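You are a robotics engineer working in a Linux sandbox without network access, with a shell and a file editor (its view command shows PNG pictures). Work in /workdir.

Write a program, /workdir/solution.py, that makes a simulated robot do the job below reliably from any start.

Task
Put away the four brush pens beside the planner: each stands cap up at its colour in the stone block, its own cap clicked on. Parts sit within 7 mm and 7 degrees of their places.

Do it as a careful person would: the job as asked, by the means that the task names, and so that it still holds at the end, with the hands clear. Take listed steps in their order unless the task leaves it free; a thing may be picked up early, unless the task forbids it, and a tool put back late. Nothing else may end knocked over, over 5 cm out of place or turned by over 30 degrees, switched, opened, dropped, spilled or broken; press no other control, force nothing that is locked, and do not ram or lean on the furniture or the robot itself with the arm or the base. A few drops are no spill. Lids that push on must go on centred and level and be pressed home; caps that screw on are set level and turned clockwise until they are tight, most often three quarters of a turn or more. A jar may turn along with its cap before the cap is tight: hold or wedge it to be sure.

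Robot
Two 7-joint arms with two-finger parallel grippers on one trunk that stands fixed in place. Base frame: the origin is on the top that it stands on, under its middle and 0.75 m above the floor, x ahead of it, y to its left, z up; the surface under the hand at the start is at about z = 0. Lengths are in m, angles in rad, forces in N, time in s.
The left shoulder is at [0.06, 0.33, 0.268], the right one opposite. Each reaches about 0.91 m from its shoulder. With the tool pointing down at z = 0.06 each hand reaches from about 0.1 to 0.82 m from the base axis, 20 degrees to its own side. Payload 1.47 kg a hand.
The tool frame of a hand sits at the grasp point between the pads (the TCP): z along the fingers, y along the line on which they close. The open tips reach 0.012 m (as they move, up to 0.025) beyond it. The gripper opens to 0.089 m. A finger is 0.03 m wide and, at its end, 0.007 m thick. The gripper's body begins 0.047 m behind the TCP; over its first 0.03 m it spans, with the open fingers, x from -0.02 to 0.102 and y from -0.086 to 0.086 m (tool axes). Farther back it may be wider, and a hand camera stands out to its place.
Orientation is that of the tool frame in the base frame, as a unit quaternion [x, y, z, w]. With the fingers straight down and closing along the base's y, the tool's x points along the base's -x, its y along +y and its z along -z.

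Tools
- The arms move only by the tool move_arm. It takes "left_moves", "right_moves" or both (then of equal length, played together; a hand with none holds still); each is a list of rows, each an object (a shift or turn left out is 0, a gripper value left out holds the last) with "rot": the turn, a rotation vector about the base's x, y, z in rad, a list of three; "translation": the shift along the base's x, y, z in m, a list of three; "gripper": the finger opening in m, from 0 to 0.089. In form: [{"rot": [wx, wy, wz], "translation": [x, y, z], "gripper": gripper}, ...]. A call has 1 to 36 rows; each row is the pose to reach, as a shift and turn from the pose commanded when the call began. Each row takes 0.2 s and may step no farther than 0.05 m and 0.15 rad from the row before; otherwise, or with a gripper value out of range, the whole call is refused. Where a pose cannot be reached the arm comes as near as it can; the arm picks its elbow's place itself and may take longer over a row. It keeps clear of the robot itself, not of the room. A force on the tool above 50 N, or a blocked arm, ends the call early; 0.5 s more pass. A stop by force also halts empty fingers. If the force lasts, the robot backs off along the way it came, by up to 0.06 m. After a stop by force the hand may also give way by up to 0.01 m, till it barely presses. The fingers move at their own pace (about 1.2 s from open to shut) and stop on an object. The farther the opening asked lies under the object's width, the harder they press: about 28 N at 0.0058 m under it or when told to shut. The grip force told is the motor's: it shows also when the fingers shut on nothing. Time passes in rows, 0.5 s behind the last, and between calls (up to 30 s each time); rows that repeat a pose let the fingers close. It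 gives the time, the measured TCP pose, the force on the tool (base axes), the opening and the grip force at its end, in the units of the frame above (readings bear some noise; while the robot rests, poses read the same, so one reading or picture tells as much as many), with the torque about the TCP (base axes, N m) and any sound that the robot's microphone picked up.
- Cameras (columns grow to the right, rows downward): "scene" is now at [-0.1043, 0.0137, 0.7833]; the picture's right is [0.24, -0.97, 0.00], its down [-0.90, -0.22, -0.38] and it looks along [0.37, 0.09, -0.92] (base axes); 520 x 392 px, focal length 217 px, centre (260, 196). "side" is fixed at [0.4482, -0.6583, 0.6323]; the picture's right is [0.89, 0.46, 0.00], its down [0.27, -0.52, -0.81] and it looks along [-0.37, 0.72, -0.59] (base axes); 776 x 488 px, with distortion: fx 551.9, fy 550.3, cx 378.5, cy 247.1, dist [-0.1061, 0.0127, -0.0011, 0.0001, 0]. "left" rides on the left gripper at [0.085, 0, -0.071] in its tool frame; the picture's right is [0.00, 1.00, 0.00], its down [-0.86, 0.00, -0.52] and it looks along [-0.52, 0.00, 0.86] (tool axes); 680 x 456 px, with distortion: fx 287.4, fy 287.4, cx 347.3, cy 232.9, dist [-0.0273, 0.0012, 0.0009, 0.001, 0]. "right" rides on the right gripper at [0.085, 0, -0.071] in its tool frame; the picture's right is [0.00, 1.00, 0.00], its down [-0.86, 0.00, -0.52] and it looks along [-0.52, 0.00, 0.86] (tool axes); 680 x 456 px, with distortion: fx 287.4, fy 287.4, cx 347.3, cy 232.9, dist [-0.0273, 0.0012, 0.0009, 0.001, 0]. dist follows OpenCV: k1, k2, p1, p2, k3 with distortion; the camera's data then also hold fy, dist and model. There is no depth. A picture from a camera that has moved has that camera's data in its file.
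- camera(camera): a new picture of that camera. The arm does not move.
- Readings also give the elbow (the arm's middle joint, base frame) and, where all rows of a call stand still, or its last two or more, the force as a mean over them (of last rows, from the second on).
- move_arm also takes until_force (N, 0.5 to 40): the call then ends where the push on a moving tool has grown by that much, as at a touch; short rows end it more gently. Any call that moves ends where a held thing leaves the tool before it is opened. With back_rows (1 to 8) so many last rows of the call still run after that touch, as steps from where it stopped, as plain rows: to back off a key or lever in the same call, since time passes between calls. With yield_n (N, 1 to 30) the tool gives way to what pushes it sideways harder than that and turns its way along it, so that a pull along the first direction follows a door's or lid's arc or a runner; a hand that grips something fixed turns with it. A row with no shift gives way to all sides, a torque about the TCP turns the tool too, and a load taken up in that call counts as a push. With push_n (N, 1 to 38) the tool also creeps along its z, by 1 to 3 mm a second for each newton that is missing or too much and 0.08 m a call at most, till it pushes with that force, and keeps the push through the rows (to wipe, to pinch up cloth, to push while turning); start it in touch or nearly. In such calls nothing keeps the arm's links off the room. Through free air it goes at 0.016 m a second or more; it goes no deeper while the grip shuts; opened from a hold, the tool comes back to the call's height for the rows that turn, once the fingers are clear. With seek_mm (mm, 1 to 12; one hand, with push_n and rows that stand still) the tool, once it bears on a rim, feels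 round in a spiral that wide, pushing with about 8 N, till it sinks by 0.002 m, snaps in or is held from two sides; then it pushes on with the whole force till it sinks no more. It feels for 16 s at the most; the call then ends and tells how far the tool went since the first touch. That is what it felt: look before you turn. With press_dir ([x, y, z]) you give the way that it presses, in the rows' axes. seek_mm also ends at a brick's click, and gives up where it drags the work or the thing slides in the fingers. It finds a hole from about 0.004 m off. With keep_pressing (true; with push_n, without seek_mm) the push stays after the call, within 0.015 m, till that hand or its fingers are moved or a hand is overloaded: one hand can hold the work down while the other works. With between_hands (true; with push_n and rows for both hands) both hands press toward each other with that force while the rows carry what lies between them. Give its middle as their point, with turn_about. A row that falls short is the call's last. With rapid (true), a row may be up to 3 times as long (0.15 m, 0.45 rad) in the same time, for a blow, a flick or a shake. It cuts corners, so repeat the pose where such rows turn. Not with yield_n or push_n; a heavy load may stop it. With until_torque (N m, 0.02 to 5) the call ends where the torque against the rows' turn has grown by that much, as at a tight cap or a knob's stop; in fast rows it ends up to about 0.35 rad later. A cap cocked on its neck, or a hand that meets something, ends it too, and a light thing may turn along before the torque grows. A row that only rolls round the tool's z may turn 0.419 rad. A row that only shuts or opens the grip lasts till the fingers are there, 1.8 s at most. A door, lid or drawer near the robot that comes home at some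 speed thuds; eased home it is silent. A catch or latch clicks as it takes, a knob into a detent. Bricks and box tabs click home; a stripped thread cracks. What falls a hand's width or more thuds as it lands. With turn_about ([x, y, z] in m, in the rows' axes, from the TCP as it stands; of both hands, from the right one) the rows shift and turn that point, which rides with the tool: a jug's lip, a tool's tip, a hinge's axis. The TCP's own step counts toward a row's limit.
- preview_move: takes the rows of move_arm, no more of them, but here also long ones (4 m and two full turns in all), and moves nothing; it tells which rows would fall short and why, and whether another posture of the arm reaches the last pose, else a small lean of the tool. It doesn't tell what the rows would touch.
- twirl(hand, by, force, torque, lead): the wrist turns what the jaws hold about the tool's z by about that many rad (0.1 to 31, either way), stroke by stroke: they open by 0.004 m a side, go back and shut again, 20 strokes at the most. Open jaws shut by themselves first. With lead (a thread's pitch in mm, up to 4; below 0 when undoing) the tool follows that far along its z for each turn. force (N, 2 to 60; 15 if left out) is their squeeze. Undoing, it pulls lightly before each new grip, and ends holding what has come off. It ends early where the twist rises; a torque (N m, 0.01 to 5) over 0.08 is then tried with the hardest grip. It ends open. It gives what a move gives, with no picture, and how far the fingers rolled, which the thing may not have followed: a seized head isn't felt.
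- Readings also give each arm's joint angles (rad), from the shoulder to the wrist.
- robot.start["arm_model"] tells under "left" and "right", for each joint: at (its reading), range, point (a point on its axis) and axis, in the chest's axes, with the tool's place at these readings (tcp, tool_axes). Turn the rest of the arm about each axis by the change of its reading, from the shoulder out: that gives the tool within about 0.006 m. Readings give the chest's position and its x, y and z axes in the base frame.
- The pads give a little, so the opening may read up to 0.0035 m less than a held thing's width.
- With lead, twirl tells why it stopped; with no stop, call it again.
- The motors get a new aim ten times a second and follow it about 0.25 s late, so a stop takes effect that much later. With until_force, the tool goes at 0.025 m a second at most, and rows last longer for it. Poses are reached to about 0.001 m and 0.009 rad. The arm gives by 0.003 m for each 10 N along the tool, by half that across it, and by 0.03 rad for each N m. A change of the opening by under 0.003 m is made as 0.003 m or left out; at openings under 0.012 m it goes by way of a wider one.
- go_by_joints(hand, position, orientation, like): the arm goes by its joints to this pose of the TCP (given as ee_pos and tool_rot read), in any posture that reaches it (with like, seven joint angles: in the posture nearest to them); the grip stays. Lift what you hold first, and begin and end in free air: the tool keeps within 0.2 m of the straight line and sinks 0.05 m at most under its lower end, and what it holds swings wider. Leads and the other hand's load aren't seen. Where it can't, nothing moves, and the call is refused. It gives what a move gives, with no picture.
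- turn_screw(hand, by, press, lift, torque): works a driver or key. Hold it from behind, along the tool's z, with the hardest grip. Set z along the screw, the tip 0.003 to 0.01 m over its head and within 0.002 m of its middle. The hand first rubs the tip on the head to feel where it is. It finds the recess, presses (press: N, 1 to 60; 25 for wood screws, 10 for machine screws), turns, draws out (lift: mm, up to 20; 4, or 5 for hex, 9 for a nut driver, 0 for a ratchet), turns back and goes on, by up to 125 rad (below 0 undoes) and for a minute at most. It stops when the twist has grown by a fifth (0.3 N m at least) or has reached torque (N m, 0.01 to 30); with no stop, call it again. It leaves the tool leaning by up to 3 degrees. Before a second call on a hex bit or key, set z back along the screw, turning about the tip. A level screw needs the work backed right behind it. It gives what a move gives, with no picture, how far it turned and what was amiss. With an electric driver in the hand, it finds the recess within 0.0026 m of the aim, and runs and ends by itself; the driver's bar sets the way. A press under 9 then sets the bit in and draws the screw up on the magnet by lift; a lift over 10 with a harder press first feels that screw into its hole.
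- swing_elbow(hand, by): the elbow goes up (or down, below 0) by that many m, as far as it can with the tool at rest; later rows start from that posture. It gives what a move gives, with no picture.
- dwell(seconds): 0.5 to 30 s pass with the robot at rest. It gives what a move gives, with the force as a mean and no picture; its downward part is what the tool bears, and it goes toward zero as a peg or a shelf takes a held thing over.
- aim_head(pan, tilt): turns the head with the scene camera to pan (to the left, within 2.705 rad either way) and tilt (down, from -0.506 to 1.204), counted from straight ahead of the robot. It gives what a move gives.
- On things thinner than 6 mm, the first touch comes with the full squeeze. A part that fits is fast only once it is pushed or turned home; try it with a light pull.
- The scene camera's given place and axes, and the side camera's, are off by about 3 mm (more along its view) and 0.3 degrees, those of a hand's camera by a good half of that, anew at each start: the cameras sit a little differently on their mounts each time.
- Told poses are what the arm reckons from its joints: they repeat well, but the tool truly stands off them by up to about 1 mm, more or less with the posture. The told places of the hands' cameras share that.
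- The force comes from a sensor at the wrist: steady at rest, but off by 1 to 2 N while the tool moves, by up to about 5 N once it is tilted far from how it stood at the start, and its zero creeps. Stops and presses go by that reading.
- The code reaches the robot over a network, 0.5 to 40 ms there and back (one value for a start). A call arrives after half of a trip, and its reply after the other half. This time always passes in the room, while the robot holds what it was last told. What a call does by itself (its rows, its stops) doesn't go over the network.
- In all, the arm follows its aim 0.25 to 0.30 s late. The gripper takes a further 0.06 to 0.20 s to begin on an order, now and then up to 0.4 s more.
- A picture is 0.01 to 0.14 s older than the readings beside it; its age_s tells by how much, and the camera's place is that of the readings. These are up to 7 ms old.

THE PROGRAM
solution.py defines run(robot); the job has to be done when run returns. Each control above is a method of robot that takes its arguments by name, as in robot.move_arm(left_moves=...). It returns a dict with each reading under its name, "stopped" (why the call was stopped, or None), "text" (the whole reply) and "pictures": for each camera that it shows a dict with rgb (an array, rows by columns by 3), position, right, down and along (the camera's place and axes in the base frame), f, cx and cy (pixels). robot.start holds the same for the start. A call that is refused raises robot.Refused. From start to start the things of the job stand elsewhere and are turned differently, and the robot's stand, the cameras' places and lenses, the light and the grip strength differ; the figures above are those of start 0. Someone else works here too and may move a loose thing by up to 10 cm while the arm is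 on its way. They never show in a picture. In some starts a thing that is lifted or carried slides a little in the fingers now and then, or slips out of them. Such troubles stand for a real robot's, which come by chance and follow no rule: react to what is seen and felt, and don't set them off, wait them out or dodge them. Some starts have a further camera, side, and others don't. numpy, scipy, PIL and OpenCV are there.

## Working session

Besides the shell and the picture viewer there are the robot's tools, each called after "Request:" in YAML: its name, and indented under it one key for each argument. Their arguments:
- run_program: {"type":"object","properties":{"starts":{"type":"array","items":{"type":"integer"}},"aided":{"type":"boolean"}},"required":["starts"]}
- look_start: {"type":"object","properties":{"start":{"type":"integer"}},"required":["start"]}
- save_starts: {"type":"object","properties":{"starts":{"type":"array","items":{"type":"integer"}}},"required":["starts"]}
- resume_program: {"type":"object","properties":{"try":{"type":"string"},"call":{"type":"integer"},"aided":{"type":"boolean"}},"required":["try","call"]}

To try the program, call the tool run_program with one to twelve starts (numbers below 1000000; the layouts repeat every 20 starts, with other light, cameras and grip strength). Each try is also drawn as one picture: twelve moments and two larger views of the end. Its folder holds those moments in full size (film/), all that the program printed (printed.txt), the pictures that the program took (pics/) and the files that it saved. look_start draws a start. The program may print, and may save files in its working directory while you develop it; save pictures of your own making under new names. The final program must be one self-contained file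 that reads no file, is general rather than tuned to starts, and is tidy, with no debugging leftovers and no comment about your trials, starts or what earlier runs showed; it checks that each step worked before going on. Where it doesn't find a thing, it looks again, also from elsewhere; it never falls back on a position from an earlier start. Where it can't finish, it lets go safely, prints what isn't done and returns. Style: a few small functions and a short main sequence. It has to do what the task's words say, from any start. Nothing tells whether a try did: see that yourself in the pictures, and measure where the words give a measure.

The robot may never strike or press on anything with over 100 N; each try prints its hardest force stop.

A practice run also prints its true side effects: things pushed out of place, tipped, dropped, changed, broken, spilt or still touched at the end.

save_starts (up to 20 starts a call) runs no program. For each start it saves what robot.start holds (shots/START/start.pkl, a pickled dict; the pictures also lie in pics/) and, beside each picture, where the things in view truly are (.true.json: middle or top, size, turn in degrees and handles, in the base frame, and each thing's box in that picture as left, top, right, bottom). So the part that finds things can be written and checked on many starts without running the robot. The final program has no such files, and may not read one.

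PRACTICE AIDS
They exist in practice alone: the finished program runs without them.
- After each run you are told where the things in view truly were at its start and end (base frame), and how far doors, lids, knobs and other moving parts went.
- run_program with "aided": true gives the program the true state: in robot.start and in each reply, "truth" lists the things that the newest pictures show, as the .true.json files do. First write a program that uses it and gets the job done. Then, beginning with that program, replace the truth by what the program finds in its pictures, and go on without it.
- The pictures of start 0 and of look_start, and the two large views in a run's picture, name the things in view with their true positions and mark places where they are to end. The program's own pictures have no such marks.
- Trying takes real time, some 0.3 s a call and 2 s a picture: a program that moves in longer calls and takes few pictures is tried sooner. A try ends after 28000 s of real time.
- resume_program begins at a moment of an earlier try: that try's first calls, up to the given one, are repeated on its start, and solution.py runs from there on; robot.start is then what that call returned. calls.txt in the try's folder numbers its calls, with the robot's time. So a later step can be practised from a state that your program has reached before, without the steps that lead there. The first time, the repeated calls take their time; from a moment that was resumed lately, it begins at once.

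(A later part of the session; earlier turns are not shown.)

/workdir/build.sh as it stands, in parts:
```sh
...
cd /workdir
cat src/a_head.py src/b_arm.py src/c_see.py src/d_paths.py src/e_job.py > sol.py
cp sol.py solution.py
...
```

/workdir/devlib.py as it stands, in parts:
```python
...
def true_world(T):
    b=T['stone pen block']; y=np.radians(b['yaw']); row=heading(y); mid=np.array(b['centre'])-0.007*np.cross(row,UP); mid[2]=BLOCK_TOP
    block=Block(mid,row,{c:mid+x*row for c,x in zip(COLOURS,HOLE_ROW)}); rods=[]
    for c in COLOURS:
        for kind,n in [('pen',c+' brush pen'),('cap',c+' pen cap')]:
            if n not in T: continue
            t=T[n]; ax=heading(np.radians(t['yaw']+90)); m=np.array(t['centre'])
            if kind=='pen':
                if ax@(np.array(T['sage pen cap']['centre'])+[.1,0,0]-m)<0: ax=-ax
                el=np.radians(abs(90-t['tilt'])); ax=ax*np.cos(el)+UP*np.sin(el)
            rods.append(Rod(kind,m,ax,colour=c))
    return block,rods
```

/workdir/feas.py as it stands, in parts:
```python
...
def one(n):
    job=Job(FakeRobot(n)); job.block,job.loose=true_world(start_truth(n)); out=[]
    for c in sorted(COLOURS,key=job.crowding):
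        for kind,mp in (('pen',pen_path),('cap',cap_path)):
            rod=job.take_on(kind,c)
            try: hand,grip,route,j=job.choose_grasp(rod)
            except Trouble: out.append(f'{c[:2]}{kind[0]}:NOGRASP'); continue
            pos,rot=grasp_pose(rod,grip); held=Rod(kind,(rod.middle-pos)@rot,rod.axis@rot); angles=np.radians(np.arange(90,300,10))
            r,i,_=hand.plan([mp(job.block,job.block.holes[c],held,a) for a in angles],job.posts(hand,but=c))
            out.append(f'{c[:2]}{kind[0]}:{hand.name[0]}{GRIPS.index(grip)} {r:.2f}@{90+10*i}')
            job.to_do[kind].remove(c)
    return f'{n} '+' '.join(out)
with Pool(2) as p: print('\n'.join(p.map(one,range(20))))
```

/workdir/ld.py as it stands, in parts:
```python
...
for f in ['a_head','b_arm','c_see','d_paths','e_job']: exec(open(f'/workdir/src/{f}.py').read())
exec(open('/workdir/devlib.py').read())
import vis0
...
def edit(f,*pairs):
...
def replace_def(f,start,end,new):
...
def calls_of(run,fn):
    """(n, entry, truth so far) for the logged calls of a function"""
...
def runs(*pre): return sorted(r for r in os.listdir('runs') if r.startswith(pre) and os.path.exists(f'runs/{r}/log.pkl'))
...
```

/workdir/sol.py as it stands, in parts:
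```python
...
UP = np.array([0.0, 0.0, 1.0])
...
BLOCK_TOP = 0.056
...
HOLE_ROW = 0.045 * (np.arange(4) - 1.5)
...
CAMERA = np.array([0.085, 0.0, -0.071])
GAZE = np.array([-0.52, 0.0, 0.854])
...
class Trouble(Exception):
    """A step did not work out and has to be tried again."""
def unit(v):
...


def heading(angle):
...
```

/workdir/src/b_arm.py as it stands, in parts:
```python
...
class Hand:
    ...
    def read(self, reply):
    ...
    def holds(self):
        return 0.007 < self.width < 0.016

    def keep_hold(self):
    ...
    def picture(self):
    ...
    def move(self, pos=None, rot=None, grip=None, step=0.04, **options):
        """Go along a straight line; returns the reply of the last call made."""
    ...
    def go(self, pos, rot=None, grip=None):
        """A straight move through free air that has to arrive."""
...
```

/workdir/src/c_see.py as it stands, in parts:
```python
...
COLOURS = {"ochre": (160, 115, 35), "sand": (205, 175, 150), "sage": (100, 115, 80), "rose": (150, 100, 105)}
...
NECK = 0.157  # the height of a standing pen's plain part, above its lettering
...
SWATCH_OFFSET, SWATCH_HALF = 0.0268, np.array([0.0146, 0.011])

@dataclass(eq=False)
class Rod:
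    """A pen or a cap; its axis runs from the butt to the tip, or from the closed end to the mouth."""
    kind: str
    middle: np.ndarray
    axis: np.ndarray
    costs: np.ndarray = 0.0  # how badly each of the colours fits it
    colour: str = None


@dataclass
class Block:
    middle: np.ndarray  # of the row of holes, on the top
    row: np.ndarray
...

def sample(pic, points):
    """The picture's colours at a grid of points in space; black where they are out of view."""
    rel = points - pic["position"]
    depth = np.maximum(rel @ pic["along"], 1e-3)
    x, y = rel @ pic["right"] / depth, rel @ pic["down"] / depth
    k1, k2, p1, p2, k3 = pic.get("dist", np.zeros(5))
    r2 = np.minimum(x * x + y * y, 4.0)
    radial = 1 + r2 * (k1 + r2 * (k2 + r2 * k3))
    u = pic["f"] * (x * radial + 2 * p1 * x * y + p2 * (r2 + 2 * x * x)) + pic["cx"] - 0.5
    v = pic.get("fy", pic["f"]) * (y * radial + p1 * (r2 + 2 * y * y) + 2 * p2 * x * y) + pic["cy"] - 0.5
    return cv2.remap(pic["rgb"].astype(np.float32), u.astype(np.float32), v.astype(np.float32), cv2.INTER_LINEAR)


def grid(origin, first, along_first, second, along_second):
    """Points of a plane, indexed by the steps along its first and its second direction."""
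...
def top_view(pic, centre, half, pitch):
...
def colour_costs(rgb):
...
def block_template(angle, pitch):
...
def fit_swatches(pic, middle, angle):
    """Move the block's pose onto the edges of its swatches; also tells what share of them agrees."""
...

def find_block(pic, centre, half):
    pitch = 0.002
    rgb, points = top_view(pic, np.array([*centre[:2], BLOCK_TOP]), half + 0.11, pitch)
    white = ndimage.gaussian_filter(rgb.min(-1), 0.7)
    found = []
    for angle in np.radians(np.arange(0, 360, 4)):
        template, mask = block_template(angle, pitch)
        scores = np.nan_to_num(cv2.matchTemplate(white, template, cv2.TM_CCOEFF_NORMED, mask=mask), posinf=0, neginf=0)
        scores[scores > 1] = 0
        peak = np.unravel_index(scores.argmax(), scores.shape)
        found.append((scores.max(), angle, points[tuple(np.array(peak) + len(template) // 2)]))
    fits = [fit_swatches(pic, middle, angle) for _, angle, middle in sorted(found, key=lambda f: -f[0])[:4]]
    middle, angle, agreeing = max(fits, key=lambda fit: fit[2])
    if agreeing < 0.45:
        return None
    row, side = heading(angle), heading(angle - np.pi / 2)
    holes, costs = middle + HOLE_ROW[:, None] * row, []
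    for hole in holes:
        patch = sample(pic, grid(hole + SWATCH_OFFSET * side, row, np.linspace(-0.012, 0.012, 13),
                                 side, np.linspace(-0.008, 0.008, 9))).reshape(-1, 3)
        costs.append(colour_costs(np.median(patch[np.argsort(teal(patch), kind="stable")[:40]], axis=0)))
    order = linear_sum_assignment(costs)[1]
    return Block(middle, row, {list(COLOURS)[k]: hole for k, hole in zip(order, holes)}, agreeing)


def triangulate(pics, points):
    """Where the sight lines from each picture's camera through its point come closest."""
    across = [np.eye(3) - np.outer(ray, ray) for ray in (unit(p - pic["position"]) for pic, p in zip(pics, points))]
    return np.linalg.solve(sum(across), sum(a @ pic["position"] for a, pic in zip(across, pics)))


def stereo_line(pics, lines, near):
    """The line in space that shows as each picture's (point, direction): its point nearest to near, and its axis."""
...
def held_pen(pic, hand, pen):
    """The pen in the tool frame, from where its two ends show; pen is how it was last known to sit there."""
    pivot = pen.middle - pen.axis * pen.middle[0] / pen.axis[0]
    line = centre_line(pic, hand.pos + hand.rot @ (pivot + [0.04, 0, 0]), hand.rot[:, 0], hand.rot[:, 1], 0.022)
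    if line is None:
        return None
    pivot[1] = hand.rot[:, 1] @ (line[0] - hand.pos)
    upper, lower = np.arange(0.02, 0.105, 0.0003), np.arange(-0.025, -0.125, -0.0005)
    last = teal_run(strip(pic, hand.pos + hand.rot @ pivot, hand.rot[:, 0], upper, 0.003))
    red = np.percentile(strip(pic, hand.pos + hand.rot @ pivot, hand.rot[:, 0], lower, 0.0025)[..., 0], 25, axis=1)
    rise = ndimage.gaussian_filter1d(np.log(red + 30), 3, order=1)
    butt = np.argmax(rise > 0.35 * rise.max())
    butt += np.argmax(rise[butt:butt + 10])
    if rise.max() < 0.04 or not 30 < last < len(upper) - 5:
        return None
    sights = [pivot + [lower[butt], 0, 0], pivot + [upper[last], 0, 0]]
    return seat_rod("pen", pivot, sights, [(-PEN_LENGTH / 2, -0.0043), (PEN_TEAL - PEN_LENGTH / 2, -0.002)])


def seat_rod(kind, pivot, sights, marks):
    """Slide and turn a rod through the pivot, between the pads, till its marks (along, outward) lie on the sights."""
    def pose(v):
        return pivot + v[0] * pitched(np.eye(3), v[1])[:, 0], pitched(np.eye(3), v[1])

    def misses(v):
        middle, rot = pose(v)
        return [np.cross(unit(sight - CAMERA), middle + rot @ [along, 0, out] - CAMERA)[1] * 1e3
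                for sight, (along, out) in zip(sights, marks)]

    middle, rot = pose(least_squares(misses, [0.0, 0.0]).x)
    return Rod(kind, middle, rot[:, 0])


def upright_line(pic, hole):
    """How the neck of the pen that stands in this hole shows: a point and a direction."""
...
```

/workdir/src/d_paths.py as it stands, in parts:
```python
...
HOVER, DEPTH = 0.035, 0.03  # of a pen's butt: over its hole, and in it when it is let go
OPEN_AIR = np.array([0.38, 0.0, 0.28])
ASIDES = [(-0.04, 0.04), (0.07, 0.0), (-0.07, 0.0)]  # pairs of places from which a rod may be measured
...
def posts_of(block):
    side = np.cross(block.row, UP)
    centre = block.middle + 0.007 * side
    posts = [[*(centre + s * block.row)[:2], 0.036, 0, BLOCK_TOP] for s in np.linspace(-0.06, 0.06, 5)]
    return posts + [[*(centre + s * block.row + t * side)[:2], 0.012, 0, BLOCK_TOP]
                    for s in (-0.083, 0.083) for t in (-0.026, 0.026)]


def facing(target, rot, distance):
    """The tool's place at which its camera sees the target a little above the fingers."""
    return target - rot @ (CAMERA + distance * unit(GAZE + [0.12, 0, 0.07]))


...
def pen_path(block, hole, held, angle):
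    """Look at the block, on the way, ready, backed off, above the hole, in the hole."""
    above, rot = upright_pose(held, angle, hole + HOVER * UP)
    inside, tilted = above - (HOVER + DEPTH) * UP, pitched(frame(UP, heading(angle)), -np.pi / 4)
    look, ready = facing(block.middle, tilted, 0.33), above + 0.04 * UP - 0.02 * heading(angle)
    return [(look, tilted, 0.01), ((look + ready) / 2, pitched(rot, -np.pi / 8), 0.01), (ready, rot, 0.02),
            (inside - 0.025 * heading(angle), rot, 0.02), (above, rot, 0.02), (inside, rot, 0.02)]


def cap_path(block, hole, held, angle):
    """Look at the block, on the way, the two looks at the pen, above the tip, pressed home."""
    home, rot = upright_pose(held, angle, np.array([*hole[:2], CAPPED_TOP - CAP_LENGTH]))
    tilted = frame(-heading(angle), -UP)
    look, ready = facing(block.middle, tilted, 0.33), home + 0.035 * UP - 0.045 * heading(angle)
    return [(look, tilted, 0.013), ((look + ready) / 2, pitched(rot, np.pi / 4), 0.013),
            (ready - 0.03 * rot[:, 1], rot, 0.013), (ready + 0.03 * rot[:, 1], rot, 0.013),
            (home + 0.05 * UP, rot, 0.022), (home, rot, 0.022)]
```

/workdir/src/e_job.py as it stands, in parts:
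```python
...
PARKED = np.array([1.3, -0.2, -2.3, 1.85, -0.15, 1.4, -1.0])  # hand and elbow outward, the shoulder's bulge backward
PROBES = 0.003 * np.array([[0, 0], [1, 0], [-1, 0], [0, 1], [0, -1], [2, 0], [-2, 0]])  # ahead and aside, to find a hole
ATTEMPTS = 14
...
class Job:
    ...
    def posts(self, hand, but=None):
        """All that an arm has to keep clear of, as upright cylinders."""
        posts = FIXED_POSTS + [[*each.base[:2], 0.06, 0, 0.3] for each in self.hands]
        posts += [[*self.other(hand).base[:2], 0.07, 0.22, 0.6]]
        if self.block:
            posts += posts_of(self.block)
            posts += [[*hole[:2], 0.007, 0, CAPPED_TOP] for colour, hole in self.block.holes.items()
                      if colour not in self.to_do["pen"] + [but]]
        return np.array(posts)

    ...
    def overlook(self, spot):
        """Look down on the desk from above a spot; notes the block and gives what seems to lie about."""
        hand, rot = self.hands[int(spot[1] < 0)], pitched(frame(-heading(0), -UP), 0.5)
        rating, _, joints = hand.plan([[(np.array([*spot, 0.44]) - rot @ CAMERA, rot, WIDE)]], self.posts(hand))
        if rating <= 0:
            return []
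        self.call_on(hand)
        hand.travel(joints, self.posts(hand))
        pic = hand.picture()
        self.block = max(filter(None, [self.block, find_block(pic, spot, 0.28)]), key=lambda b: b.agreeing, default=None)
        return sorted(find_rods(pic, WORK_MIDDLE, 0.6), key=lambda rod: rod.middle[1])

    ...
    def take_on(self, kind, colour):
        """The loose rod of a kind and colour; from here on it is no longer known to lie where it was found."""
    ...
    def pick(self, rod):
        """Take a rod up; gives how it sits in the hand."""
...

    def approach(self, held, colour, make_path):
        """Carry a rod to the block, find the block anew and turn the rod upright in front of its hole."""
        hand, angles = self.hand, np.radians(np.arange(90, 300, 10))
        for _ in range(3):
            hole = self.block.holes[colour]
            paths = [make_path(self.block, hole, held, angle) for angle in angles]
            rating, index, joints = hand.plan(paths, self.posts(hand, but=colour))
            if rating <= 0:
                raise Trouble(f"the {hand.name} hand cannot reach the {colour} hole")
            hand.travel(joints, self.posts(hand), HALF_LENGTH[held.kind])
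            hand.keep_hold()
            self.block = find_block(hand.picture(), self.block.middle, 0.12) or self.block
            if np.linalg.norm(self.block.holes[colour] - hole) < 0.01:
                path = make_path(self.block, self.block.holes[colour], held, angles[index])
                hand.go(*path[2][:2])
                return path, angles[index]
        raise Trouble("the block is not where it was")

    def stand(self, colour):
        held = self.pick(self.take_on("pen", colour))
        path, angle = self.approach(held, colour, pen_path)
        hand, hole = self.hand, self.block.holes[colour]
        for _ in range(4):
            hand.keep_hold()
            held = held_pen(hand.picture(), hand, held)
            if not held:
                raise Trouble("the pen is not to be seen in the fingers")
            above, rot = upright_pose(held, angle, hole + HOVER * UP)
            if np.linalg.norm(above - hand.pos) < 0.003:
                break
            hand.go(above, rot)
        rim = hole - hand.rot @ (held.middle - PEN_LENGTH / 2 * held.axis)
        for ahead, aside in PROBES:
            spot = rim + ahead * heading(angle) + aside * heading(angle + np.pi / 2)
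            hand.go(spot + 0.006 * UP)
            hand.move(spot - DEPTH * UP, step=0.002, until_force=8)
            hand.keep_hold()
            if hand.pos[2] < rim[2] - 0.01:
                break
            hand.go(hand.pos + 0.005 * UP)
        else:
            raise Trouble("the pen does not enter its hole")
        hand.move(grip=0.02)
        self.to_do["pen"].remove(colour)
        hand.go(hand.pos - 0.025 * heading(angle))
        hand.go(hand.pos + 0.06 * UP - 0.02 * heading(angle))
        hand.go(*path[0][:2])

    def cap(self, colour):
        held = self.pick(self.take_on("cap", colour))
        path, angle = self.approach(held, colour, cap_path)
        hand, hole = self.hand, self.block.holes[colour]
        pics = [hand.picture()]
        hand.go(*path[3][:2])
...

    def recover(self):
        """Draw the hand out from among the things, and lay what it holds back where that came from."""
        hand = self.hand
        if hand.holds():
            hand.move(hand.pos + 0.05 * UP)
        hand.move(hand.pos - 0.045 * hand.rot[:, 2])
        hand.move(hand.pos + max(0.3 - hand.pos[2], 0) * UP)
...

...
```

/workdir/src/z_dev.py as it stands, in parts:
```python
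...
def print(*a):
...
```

View /workdir/v/a.png

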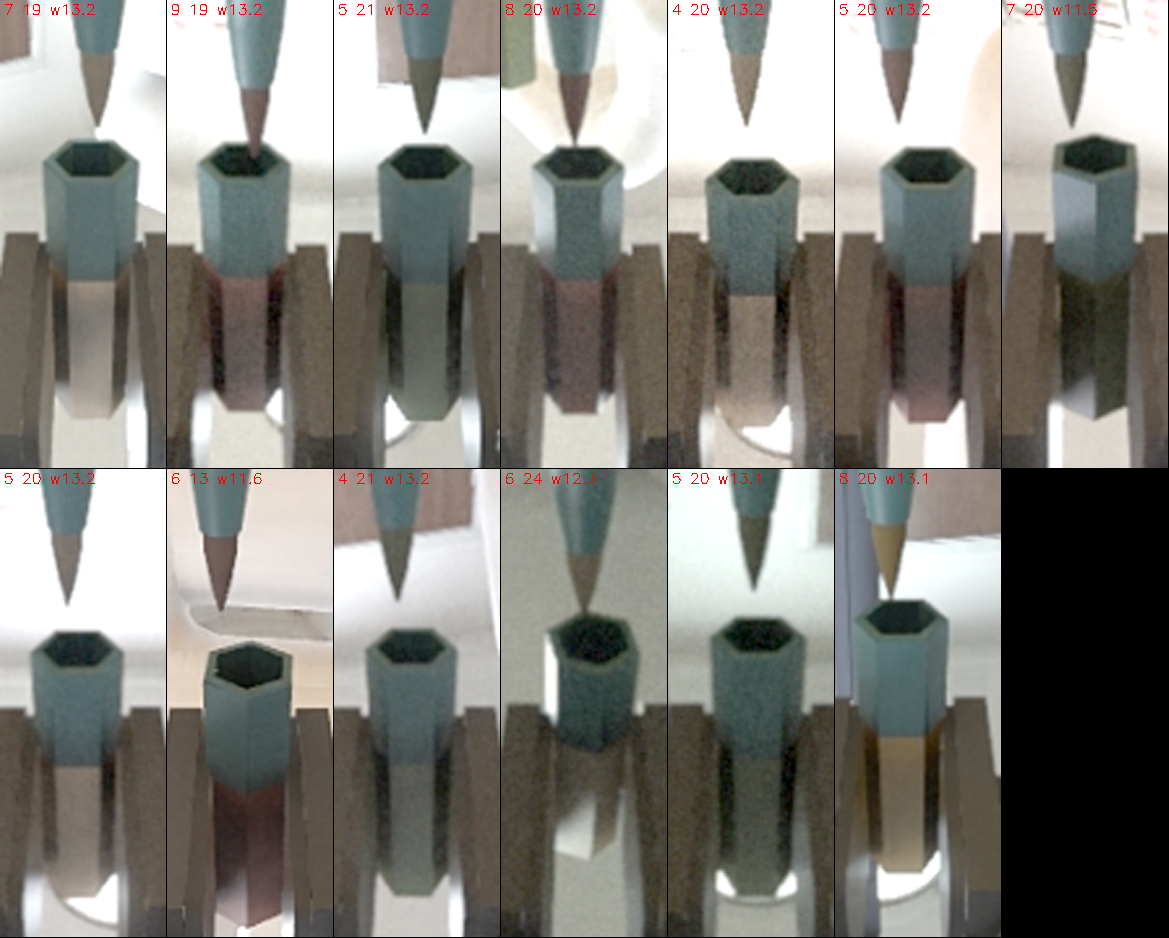

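```bash
cd /workdir && cat > t.py <<'EOF'
exec(open('ld.py').read())
f='src/c_see.py'
replace_def(f,'@dataclass\nclass Block','def sample','''@dataclass
class Block:
    middle: np.ndarray  # of the row of holes, on the top
    angle: float
    costs: np.ndarray  # how badly each of the colours has fitted each swatch so far

    def __post_init__(self):
        self.row, self.side = heading(self.angle), heading(self.angle - np.pi / 2)
        places = linear_sum_assignment(self.costs.T)[1]
        self.holes = {colour: self.middle + HOLE_ROW[k] * self.row for colour, k in zip(COLOURS, places)}


''')
replace_def(f,'def find_block','def triangulate','''def block_guesses(pic, centre, half, pitch=0.002):
    """The likeliest poses of the block around centre, each also shifted by one hole."""
    rgb, points = top_view(pic, np.array([*centre[:2], BLOCK_TOP]), half + 0.11, pitch)
    white = ndimage.gaussian_filter(rgb.min(-1), 0.7)
    found = []
    for angle in np.radians(np.arange(0, 360, 4)):
        template, mask = block_template(angle, pitch)
        scores = np.nan_to_num(cv2.matchTemplate(white, template, cv2.TM_CCOEFF_NORMED, mask=mask), posinf=0, neginf=0)
        scores[scores > 1] = 0
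        peak = np.unravel_index(scores.argmax(), scores.shape)
        found.append((scores.max(), angle, points[tuple(np.array(peak) + len(template) // 2)]))
    return [(middle + shift * heading(angle), angle)
            for _, angle, middle in sorted(found, key=lambda f: -f[0])[:5] for shift in (0, -0.045, 0.045)]


def find_block(pic, centre, half, known):
    """The block as this picture shows it, if it does; where it was last known to stand counts for something."""
    fits = [fit_swatches(pic, *guess) for guess in block_guesses(pic, centre, half)]
    if known:
        *pose, agreeing = fit_swatches(pic, known.middle, known.angle)
        fits.append((*pose, agreeing + 0.08))
    middle, angle, agreeing = max(fits, key=lambda fit: fit[2])
    if agreeing < 0.5:
        return None
    row, side = heading(angle), heading(angle - np.pi / 2)
    patches = [sample(pic, grid(middle + x * row + SWATCH_OFFSET * side, row, np.linspace(-0.012, 0.012, 13),
                                side, np.linspace(-0.008, 0.008, 9))) for x in HOLE_ROW]
    costs = np.minimum([colour_costs(np.median(patch, axis=(0, 1))) for patch in patches], 0.3)
    return Block(middle, angle, costs + (known.costs if known else 0))


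''')
edit(f,("    sights = [pivot + [lower[butt], 0, 0], pivot + [upper[last], 0, 0]]\n    return seat_rod(\"pen\", pivot, sights,","    sights = [unit(pivot + [end, 0, 0] - hand.eye) for end in (lower[butt], upper[last])]\n    return seat_pen(pivot, hand.eye, sights,"),
("def seat_rod(kind, pivot, sights, marks):","def seat_pen(pivot, eye, sights, marks):"),("Slide and turn a rod through","Slide and turn a pen through"),
("np.cross(unit(sight - CAMERA), middle + rot @ [along, 0, out] - CAMERA)","np.cross(sight, middle + rot @ [along, 0, out] - eye)"),
("    return Rod(kind, middle, rot[:, 0])","    return Rod(\"pen\", middle, rot[:, 0])"))
edit('src/b_arm.py',("0.007 < self.width","0.0085 < self.width"))
f='src/d_paths.py'
edit(f,("    side = np.cross(block.row, UP)\n    centre = block.middle + 0.007 * side","    centre = block.middle + 0.007 * block.side"),("+ t * side)","+ t * block.side)"),
('''def facing(target, rot, distance):
    """The tool's place at which its camera sees the target a little above the fingers."""
    return target - rot @ (CAMERA + distance * unit(GAZE + [0.12, 0, 0.07]))
''','''def facing(block, rot):
    """The tool's place at which its camera sees the block's swatches past the fingers and what they hold."""
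    target = block.middle + 0.085 * (block.side @ rot[:, 1]) * rot[:, 1]
    return target - rot @ (CAMERA + 0.33 * unit(GAZE + [0.12, 0, 0.07]))
'''),("facing(block.middle, tilted, 0.33)","facing(block, tilted)"),
("home + 0.035 * UP - 0.045 * heading(angle)","home + 0.045 * UP - 0.04 * heading(angle)"),
("(home + 0.05 * UP, rot, 0.022)","(home + ENTRY * UP, rot, 0.022)"),
("OPEN_AIR =","ENTRY = 0.05  # of a cap over its seat, clear of the brush\nOPEN_AIR ="))
f='src/e_job.py'
edit(f,("        self.block = max(filter(None, [self.block, find_block(pic, spot, 0.28)]), key=lambda b: b.agreeing, default=None)\n","        self.block = find_block(pic, spot, 0.28, self.block) or self.block\n"),
("        if self.block:\n            self.block.agreeing = 0\n",""),
("            self.block = find_block(hand.picture(), self.block.middle, 0.12) or self.block\n            if np","            block = find_block(hand.picture(), self.block.middle, 0.12, self.block)\n            if block is None:\n                break\n            self.block = block\n            if np"),
("        hand, angles = self.hand, np.radians(np.arange(90, 300, 10))\n        for _ in range(3):\n            hole = self.block.holes[colour]\n",
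 "        hand = self.hand\n        for _ in range(3):\n            hole, angles = self.block.holes[colour], self.bearings(held.kind, colour)\n"),
("    def approach(self",'''    def bearings(self, kind, colour):
        """The ways a hand may face at a hole; to cap a pen it must see it with no other in line."""
        beside = [np.linalg.norm(hole - self.block.holes[colour]) < 0.1
                  for other, hole in self.block.holes.items() if other not in self.to_do["pen"] + [colour]]
        return [angle for angle in np.radians(np.arange(70, 300, 10))
                if kind == "pen" or not any(beside) or abs(heading(angle) @ self.block.row) < 0.75]

    def approach(self'''))
replace_def(f,'    def cap(self','    def recover','''    def lean(self, path, hole):
        """How far the neck of a standing pen is off its hole, as seen from two places."""
        pics = []
        for pose in path[2:4]:
            self.hand.go(*pose[:2])
            pics.append(self.hand.picture())
        lines, upright = [upright_line(pic, hole) for pic in pics], np.array([*hole[:2], NECK])
        lean = None if None in lines else stereo_line(pics, [(point, UP) for point, _ in lines], upright)[0] - upright
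        if lean is None or np.linalg.norm(lean) > 0.01:
            raise Trouble("the pen is not to be seen in its hole")
        return lean

    def click(self, seat):
        """Push a cap that is over its pen down onto its seat, harder each time; tells whether it clicked."""
        for force in (10, 16, 24):
            if "snap" in self.hand.move(seat - 0.012 * UP, step=0.002, until_force=force)["text"]:
                return True
        return False

    def cap(self, colour):
        held = self.pick(self.take_on("cap", colour))
        path, angle = self.approach(held, colour, cap_path)
        hand, hole, (home, rot, _) = self.hand, self.block.holes[colour], path[-1]
        for ahead in CAP_PROBES:
            lean, seat = self.lean(path, hole), home + ahead * heading(angle)
            entry = seat + 1.2 * lean + ENTRY * UP
            hand.go(entry - 0.03 * heading(angle), rot)
            hand.go(entry)
            hand.picture()
            hand.keep_hold()
            caught = hand.move(entry - 0.034 * UP, step=0.002, until_force=2.5)["stopped"]
            if not caught and self.click(seat + 0.6 * lean):
                break
            hand.go(np.array([*hand.pos[:2], entry[2]]))
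            hand.go(entry - 0.03 * heading(angle))
        else:
            raise Trouble("the cap does not go onto its pen")
        hand.move(grip=0.022)
        self.to_do["cap"].remove(colour)
        hand.go(hand.pos - 0.04 * heading(angle))
        hand.go(*path[0][:2])

''')
edit(f,("PROBES = 0.003 * np.array","CAP_PROBES = [0, 0.003, -0.003, 0.006, -0.006, 0]  # ahead, in case the cap has shifted in the fingers\nPEN_PROBES = 0.003 * np.array"),("in PROBES:","in PEN_PROBES:"))
edit('devlib.py',("Block(mid,row,{c:mid+x*row for c,x in zip(COLOURS,HOLE_ROW)})","Block(mid,y,1-np.eye(4))"))
edit('feas.py',("angles=np.radians(np.arange(90,300,10))","angles=job.bearings(kind,c)"),("@{90+10*i}","@{np.degrees(angles[i]):.0f}"),("            job.to_do[kind].remove(c)\n","            job.to_do[kind].remove(c)\n            if r>0.2: out.pop()\n"))
EOF
python3 t.py; time python3 feas.py; cat > ev_block.py <<'EOF'
exec(open('ld.py').read())
from multiprocessing import Pool
f=lambda v,k=1:' '.join(f'{x:5.{k}f}' for x in np.ravel(v))
def one(run):
    E=[]; known=None; out=[]
    for n,e,T in calls_of(run,'find_block'):
        b=find_block(*e['args'][:3],known); blk,_=true_world(T); known=b or known
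        if b is None: out.append(f"{n}:none{'S' if e['args'][2]>.2 else 'A'}"); continue
        d=max((b.holes[c]-blk.holes[c] for c in COLOURS),key=np.linalg.norm)[:2]*1e3
        if np.abs(d).max()>4: out.append(f"{n}:{f(d)}")
        elif e['args'][2]<.2: E.append(d)
    return f"{run} mean {f(np.mean(E,0))} sd {f(np.std(E,0))} "+' '.join(out)
with Pool(2) as p: print('\n'.join(p.map(one,runs(*sys.argv[1:]))))
EOF
time python3 ev_block.py 012
```

```text
0 
1 
2 
3 
4 
5 
6 sap:l0 0.17@190
7 sap:l0 0.20@180 sac:l0 0.17@180
8 
9 
10 
11 
12 
13 
14 
15 
16 
17 sac:l0 0.15@180
18 sap:l0 0.12@190
19 
012_start6 mean  -0.5   0.3 sd   1.1   0.6 
012_start7 mean  -0.7  -0.7 sd   1.0   0.5 336:noneS 417:noneS 465:noneS
012_start8 mean  -1.5  -0.6 sd   0.2   0.9 
012_start9 mean  -1.8  -0.2 sd   0.4   0.6 
real	0m38.266s
user	1m7.528s
sys	0m2.054s

real	1m36.508s
user	3m0.681s
sys	0m0.908s
```

```bash
cd /workdir && cat src/a_head.py src/b_arm.py
```

```text
"""Stand the four brush pens in the stone block, each at its colour, and click their caps on."""
import itertools
from dataclasses import dataclass

import cv2
import numpy as np
from numpy.lib.stride_tricks import sliding_window_view
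from scipy import ndimage
from scipy.optimize import least_squares, linear_sum_assignment
from scipy.spatial.transform import Rotation

UP = np.array([0.0, 0.0, 1.0])

# The things, in m.
BLOCK_TOP = 0.056
HOLE_FLOOR = 0.012
HOLE_ROW = 0.045 * (np.arange(4) - 1.5)
PEN_LENGTH, CAP_LENGTH = 0.179, 0.048
HALF_LENGTH = {"pen": PEN_LENGTH / 2, "cap": CAP_LENGTH / 2}
RADIUS = {"pen": 0.005, "cap": 0.006}
CAPPED_TOP = 0.201
DESK_DEPTH = 0.63  # the stores at the back of the desk are left alone

# The hand, in its tool frame.
CAMERA = np.array([0.085, 0.0, -0.071])
GAZE = np.array([-0.52, 0.0, 0.854])
FINGER_REACH = 0.025
WIDE = 0.089
FINGER_EDGES = 0.001 * np.array([  # round an open finger's outline as the camera sees it; y counts from the pad
    [[15.2, 7.3, -3], [15.2, 7.3, 9]], [[14.2, 6, 11.3], [14.2, 2, 11.3]],
    [[11, 0.6, 11.7], [-11, 0.6, 11.7]], [[-14.9, 0.2, 6], [-14.9, 0.2, -20]]])


class Trouble(Exception):
    """A step did not work out and has to be tried again."""


def unit(v):
    return v / np.linalg.norm(v, axis=-1, keepdims=True)


def heading(angle):
    return np.array([np.cos(angle), np.sin(angle), 0.0])


def frame(x, z):
    """Axes (as columns) with x as given and z as near to the given one as may be."""
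    x = unit(np.asarray(x, float))
    y = unit(np.cross(z, x))
    return np.column_stack([x, y, np.cross(x, y)])


def pitched(rot, pitch, roll=0.0):
    """Tool axes turned about their y (fingers toward the camera's side), after a roll about their x."""
    return rot @ Rotation.from_euler("XY", [roll, pitch]).as_matrix()


# ---------------------------------------------------------------- the arms

class Hand:
    """One arm: its readings, its moves and a kinematic model to choose postures with."""

    def __init__(self, robot, name):
        self.robot, self.name = robot, name
        model, chest = robot.start["arm_model"][name], np.array(robot.start["chest position"])
        self.zero = np.array(model["at"])
        self.low, self.high = np.array(model["range"]).T
        self.pivots, self.axes = np.array(model["point"]) + chest, unit(np.array(model["axis"]))
        self.tcp = np.array(model["tcp"]) + chest
        self.tool = Rotation.from_matrix(np.transpose(model["tool_axes"])).as_matrix()
        self.base = self.pivots[0] * [1, 1, 0]
        self.read(robot.start)
        self.eye = CAMERA
        self.move(grip=WIDE)
        self.eye = CAMERA + mount_error(self.picture(), self)

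    def read(self, reply):
        self.pos = np.array(reply[self.name + "_ee_pos"])
        self.rot = Rotation.from_quat(reply[self.name + "_tool_rot"]).as_matrix()
        self.joints = np.array(reply[self.name + "_joint angles"])
        self.width = reply[self.name + "_width"]
        return reply

    def holds(self):
        return 0.0085 < self.width < 0.016

    def keep_hold(self):
        if not self.holds():
            raise Trouble(f"the {self.name} hand is empty")

    def picture(self):
        pic = self.robot.camera(camera=self.name)["pictures"][self.name]
        return {**pic, "position": self.pos + self.rot @ self.eye}

    def move(self, pos=None, rot=None, grip=None, step=0.04, **options):
        """Go along a straight line; returns the reply of the last call made."""
        shift = np.zeros(3) if pos is None else pos - self.pos
        turn = np.zeros(3) if rot is None else Rotation.from_matrix(rot @ self.rot.T).as_rotvec()
        count = max(1, int(np.ceil(max(np.linalg.norm(shift) / step, np.linalg.norm(turn) / 0.13))))
        for first in range(0, count, 36):
            rows = [{"translation": (shift * i / count).tolist(), "rot": (turn * i / count).tolist()}
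                    for i in range(1, min(36, count - first) + 1)]
            if grip is not None:
                rows[0]["gripper"] = grip
            reply = self.read(self.robot.move_arm(**{self.name + "_moves": rows}, **options))
            if reply["stopped"]:
                break
        return reply

    def go(self, pos, rot=None, grip=None):
        """A straight move through free air that has to arrive."""
        reply = self.move(pos, rot, grip)
        if reply["stopped"] or np.linalg.norm(self.pos - pos) > 0.008:
            raise Trouble(f"the {self.name} hand fell short: {reply['stopped']}")

    def forward(self, joints):
        """Tool place, tool axes, pivots and joint axes for each row of joint angles."""
        rot, shift = np.tile(np.eye(3), (len(joints), 1, 1)), np.zeros((len(joints), 3))
        pivots, axes = [], []
        for pivot, axis, angle in zip(self.pivots, self.axes, (joints - self.zero).T):
            pivots.append(rot @ pivot + shift)
            axes.append(rot @ axis)
            rot = Rotation.from_rotvec(axes[-1] * angle[:, None]).as_matrix() @ rot
            shift = pivots[-1] - rot @ pivot
        return rot @ self.tcp + shift, rot @ self.tool, np.stack(pivots, 1), np.stack(axes, 1)

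    def inverse(self, pos, rot, joints, rounds):
        """Damped least squares from each row of joint angles; also tells which rows arrived."""
        for _ in range(rounds):
            at, turned, pivots, axes = self.forward(joints)
            error = np.hstack([pos - at, 0.3 * Rotation.from_matrix(rot @ turned.transpose(0, 2, 1)).as_rotvec()])
            jac = np.concatenate([np.cross(axes, at[:, None] - pivots), 0.3 * axes], 2)
            step = (jac @ np.linalg.solve(jac.transpose(0, 2, 1) @ jac + 4e-4 * np.eye(6), error[..., None]))[..., 0]
            step /= np.maximum(1, np.abs(step).max(1, keepdims=True) / 0.4)
            joints = np.clip(joints + step, self.low, self.high)
        return joints, np.linalg.norm(error, axis=1) < 0.002

    def clearance(self, joints, posts, opening, held=0.0):
        """The least gap between the arm, as a string of balls, and the upright posts, for each row of angles."""
        at, rot, pivots, _ = self.forward(joints)
        y = opening / 2
        half = np.array([[0.009, y + 0.003, 0.018, 0.006], [-0.009, y + 0.003, 0.018, 0.006],
                         [0, y + 0.005, 0.003, 0.0095], [0, y + 0.01, -0.022, 0.009], [0, y + 0.022, -0.038, 0.009],
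                         [0, 0.65 * y + 0.046, -0.05, 0.011], [0, 0.024, -0.075, 0.03], [held, 0, 0.018, 0.004]])
        tool = np.vstack([half, half * [-1, -1, 1, 1],
                          [[0.087, 0, -0.075, 0.028], [0, 0, -0.12, 0.05], [0, 0, -0.17, 0.045], [0, 0, -0.235, 0.05]]])
        shoulder, elbow, wrist, flange = pivots[:, 1], pivots[:, 3], pivots[:, 4], pivots[:, 6]
        arm = np.stack([0.3 * shoulder + 0.7 * elbow, elbow, (2 * elbow + wrist) / 3, (elbow + 2 * wrist) / 3,
                        wrist, (wrist + flange) / 2], 1)
        balls = np.concatenate([at[:, None] + tool[:, :3] @ rot.transpose(0, 2, 1), arm], 1)
        radii = np.concatenate([tool[:, 3], [0.07, 0.08, 0.06, 0.055, 0.055, 0.045]])
        beside = np.linalg.norm(balls[:, :, None, :2] - posts[:, :2], axis=-1) - posts[:, 2]
        beyond = np.maximum(posts[:, 3] - balls[..., 2:], balls[..., 2:] - posts[:, 4])
        gaps = np.hypot(np.maximum(beside, 0), np.maximum(beyond, 0)).min(-1)
        return (np.minimum(gaps, np.where(radii > 0.02, balls[..., 2], 1)) - radii).min(1)

    def plan(self, paths, posts, held=0.0):
        """Rate paths, each a list of (place, axes, opening). Gives the best rating (above 0 is feasible),
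        that path's index, and the joint angles in which to begin it."""
        tries, chance = 16, np.random.default_rng(0)
        places, rots, openings = (np.repeat([[pose[k] for pose in path] for path in paths], tries, 0) for k in range(3))
        joints = chance.uniform([-0.7, -0.5, -0.9, 1.2, -1.2, 0.7, -2.8], [0.7, 0.8, 0.9, 2.8, 1.2, 2.0, 2.8],
                                (len(places), 7))
        wrists = places[:, -1] - 0.24 * rots[:, -1, :, 2] - self.base
        joints[:, 0] += self.axes[0, 2] * np.arctan2(wrists[:, 1], wrists[:, 0])
        rating = np.ones(len(joints))
        for k in reversed(range(places.shape[1])):
            last = k == places.shape[1] - 1
            joints, arrived = self.inverse(places[:, k], rots[:, k], joints, 40 if last else 12)
            spare = np.minimum(np.minimum(joints - self.low, self.high - joints).min(1), joints[:, 5] - 0.05)
            gap = self.clearance(joints, posts, openings[0, k], held)
            rating = np.minimum.reduce([rating, np.where(arrived, 1, -1), (spare - 0.03) / 0.3, (gap - 0.003) / 0.04])
            if last:
                slouch = np.abs(joints[:, 2]) + np.abs(joints[:, 4]) / 2
        rating = np.where(rating > 0, rating / (1 + 0.3 * slouch), rating)
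        return rating.max(), rating.argmax() // tries, joints[rating.argmax()]

    def travel(self, goal, posts, held=0.0):
        """Swing by the joints into a posture, leaning the arm back midway if that clears the posts better."""
        blend = np.linspace(0, 1, 12)[1:-1, None]

        def gap(via):
            line = np.vstack([self.joints + blend * (via - self.joints), via, via + blend * (goal - via)])
            return min(self.clearance(line, posts, self.width, held).min(), 0.04)

        vias = [(self.joints + goal) / 2 - [0, lean, 0, bend, 0, 0, 0] for lean in (0, 0.2, 0.4) for bend in (0, 0.3)]
        best = int(np.argmax([gap(via) for via in vias]))
        if gap(vias[best]) < 0.005:
            raise Trouble(f"no clear way for the {self.name} arm")
        for posture in [vias[best], goal] if best else [goal]:
            self.swing(posture)

    def swing(self, goal, splits=2):
        pos, rot, _, _ = self.forward(goal[None])
        try:
            reply = self.read(self.robot.go_by_joints(
                hand=self.name, position=pos[0].tolist(), like=goal.tolist(),
                orientation=Rotation.from_matrix(rot[0]).as_quat().tolist()))
        except self.robot.Refused as refusal:
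            if not splits:
                raise Trouble(f"the {self.name} arm cannot swing there: {refusal}")
            self.swing((self.joints + goal) / 2, splits - 1)
            return self.swing(goal, splits - 1)
        if reply["stopped"]:
            raise Trouble(f"the {self.name} arm was stopped: {reply['stopped']}")
```

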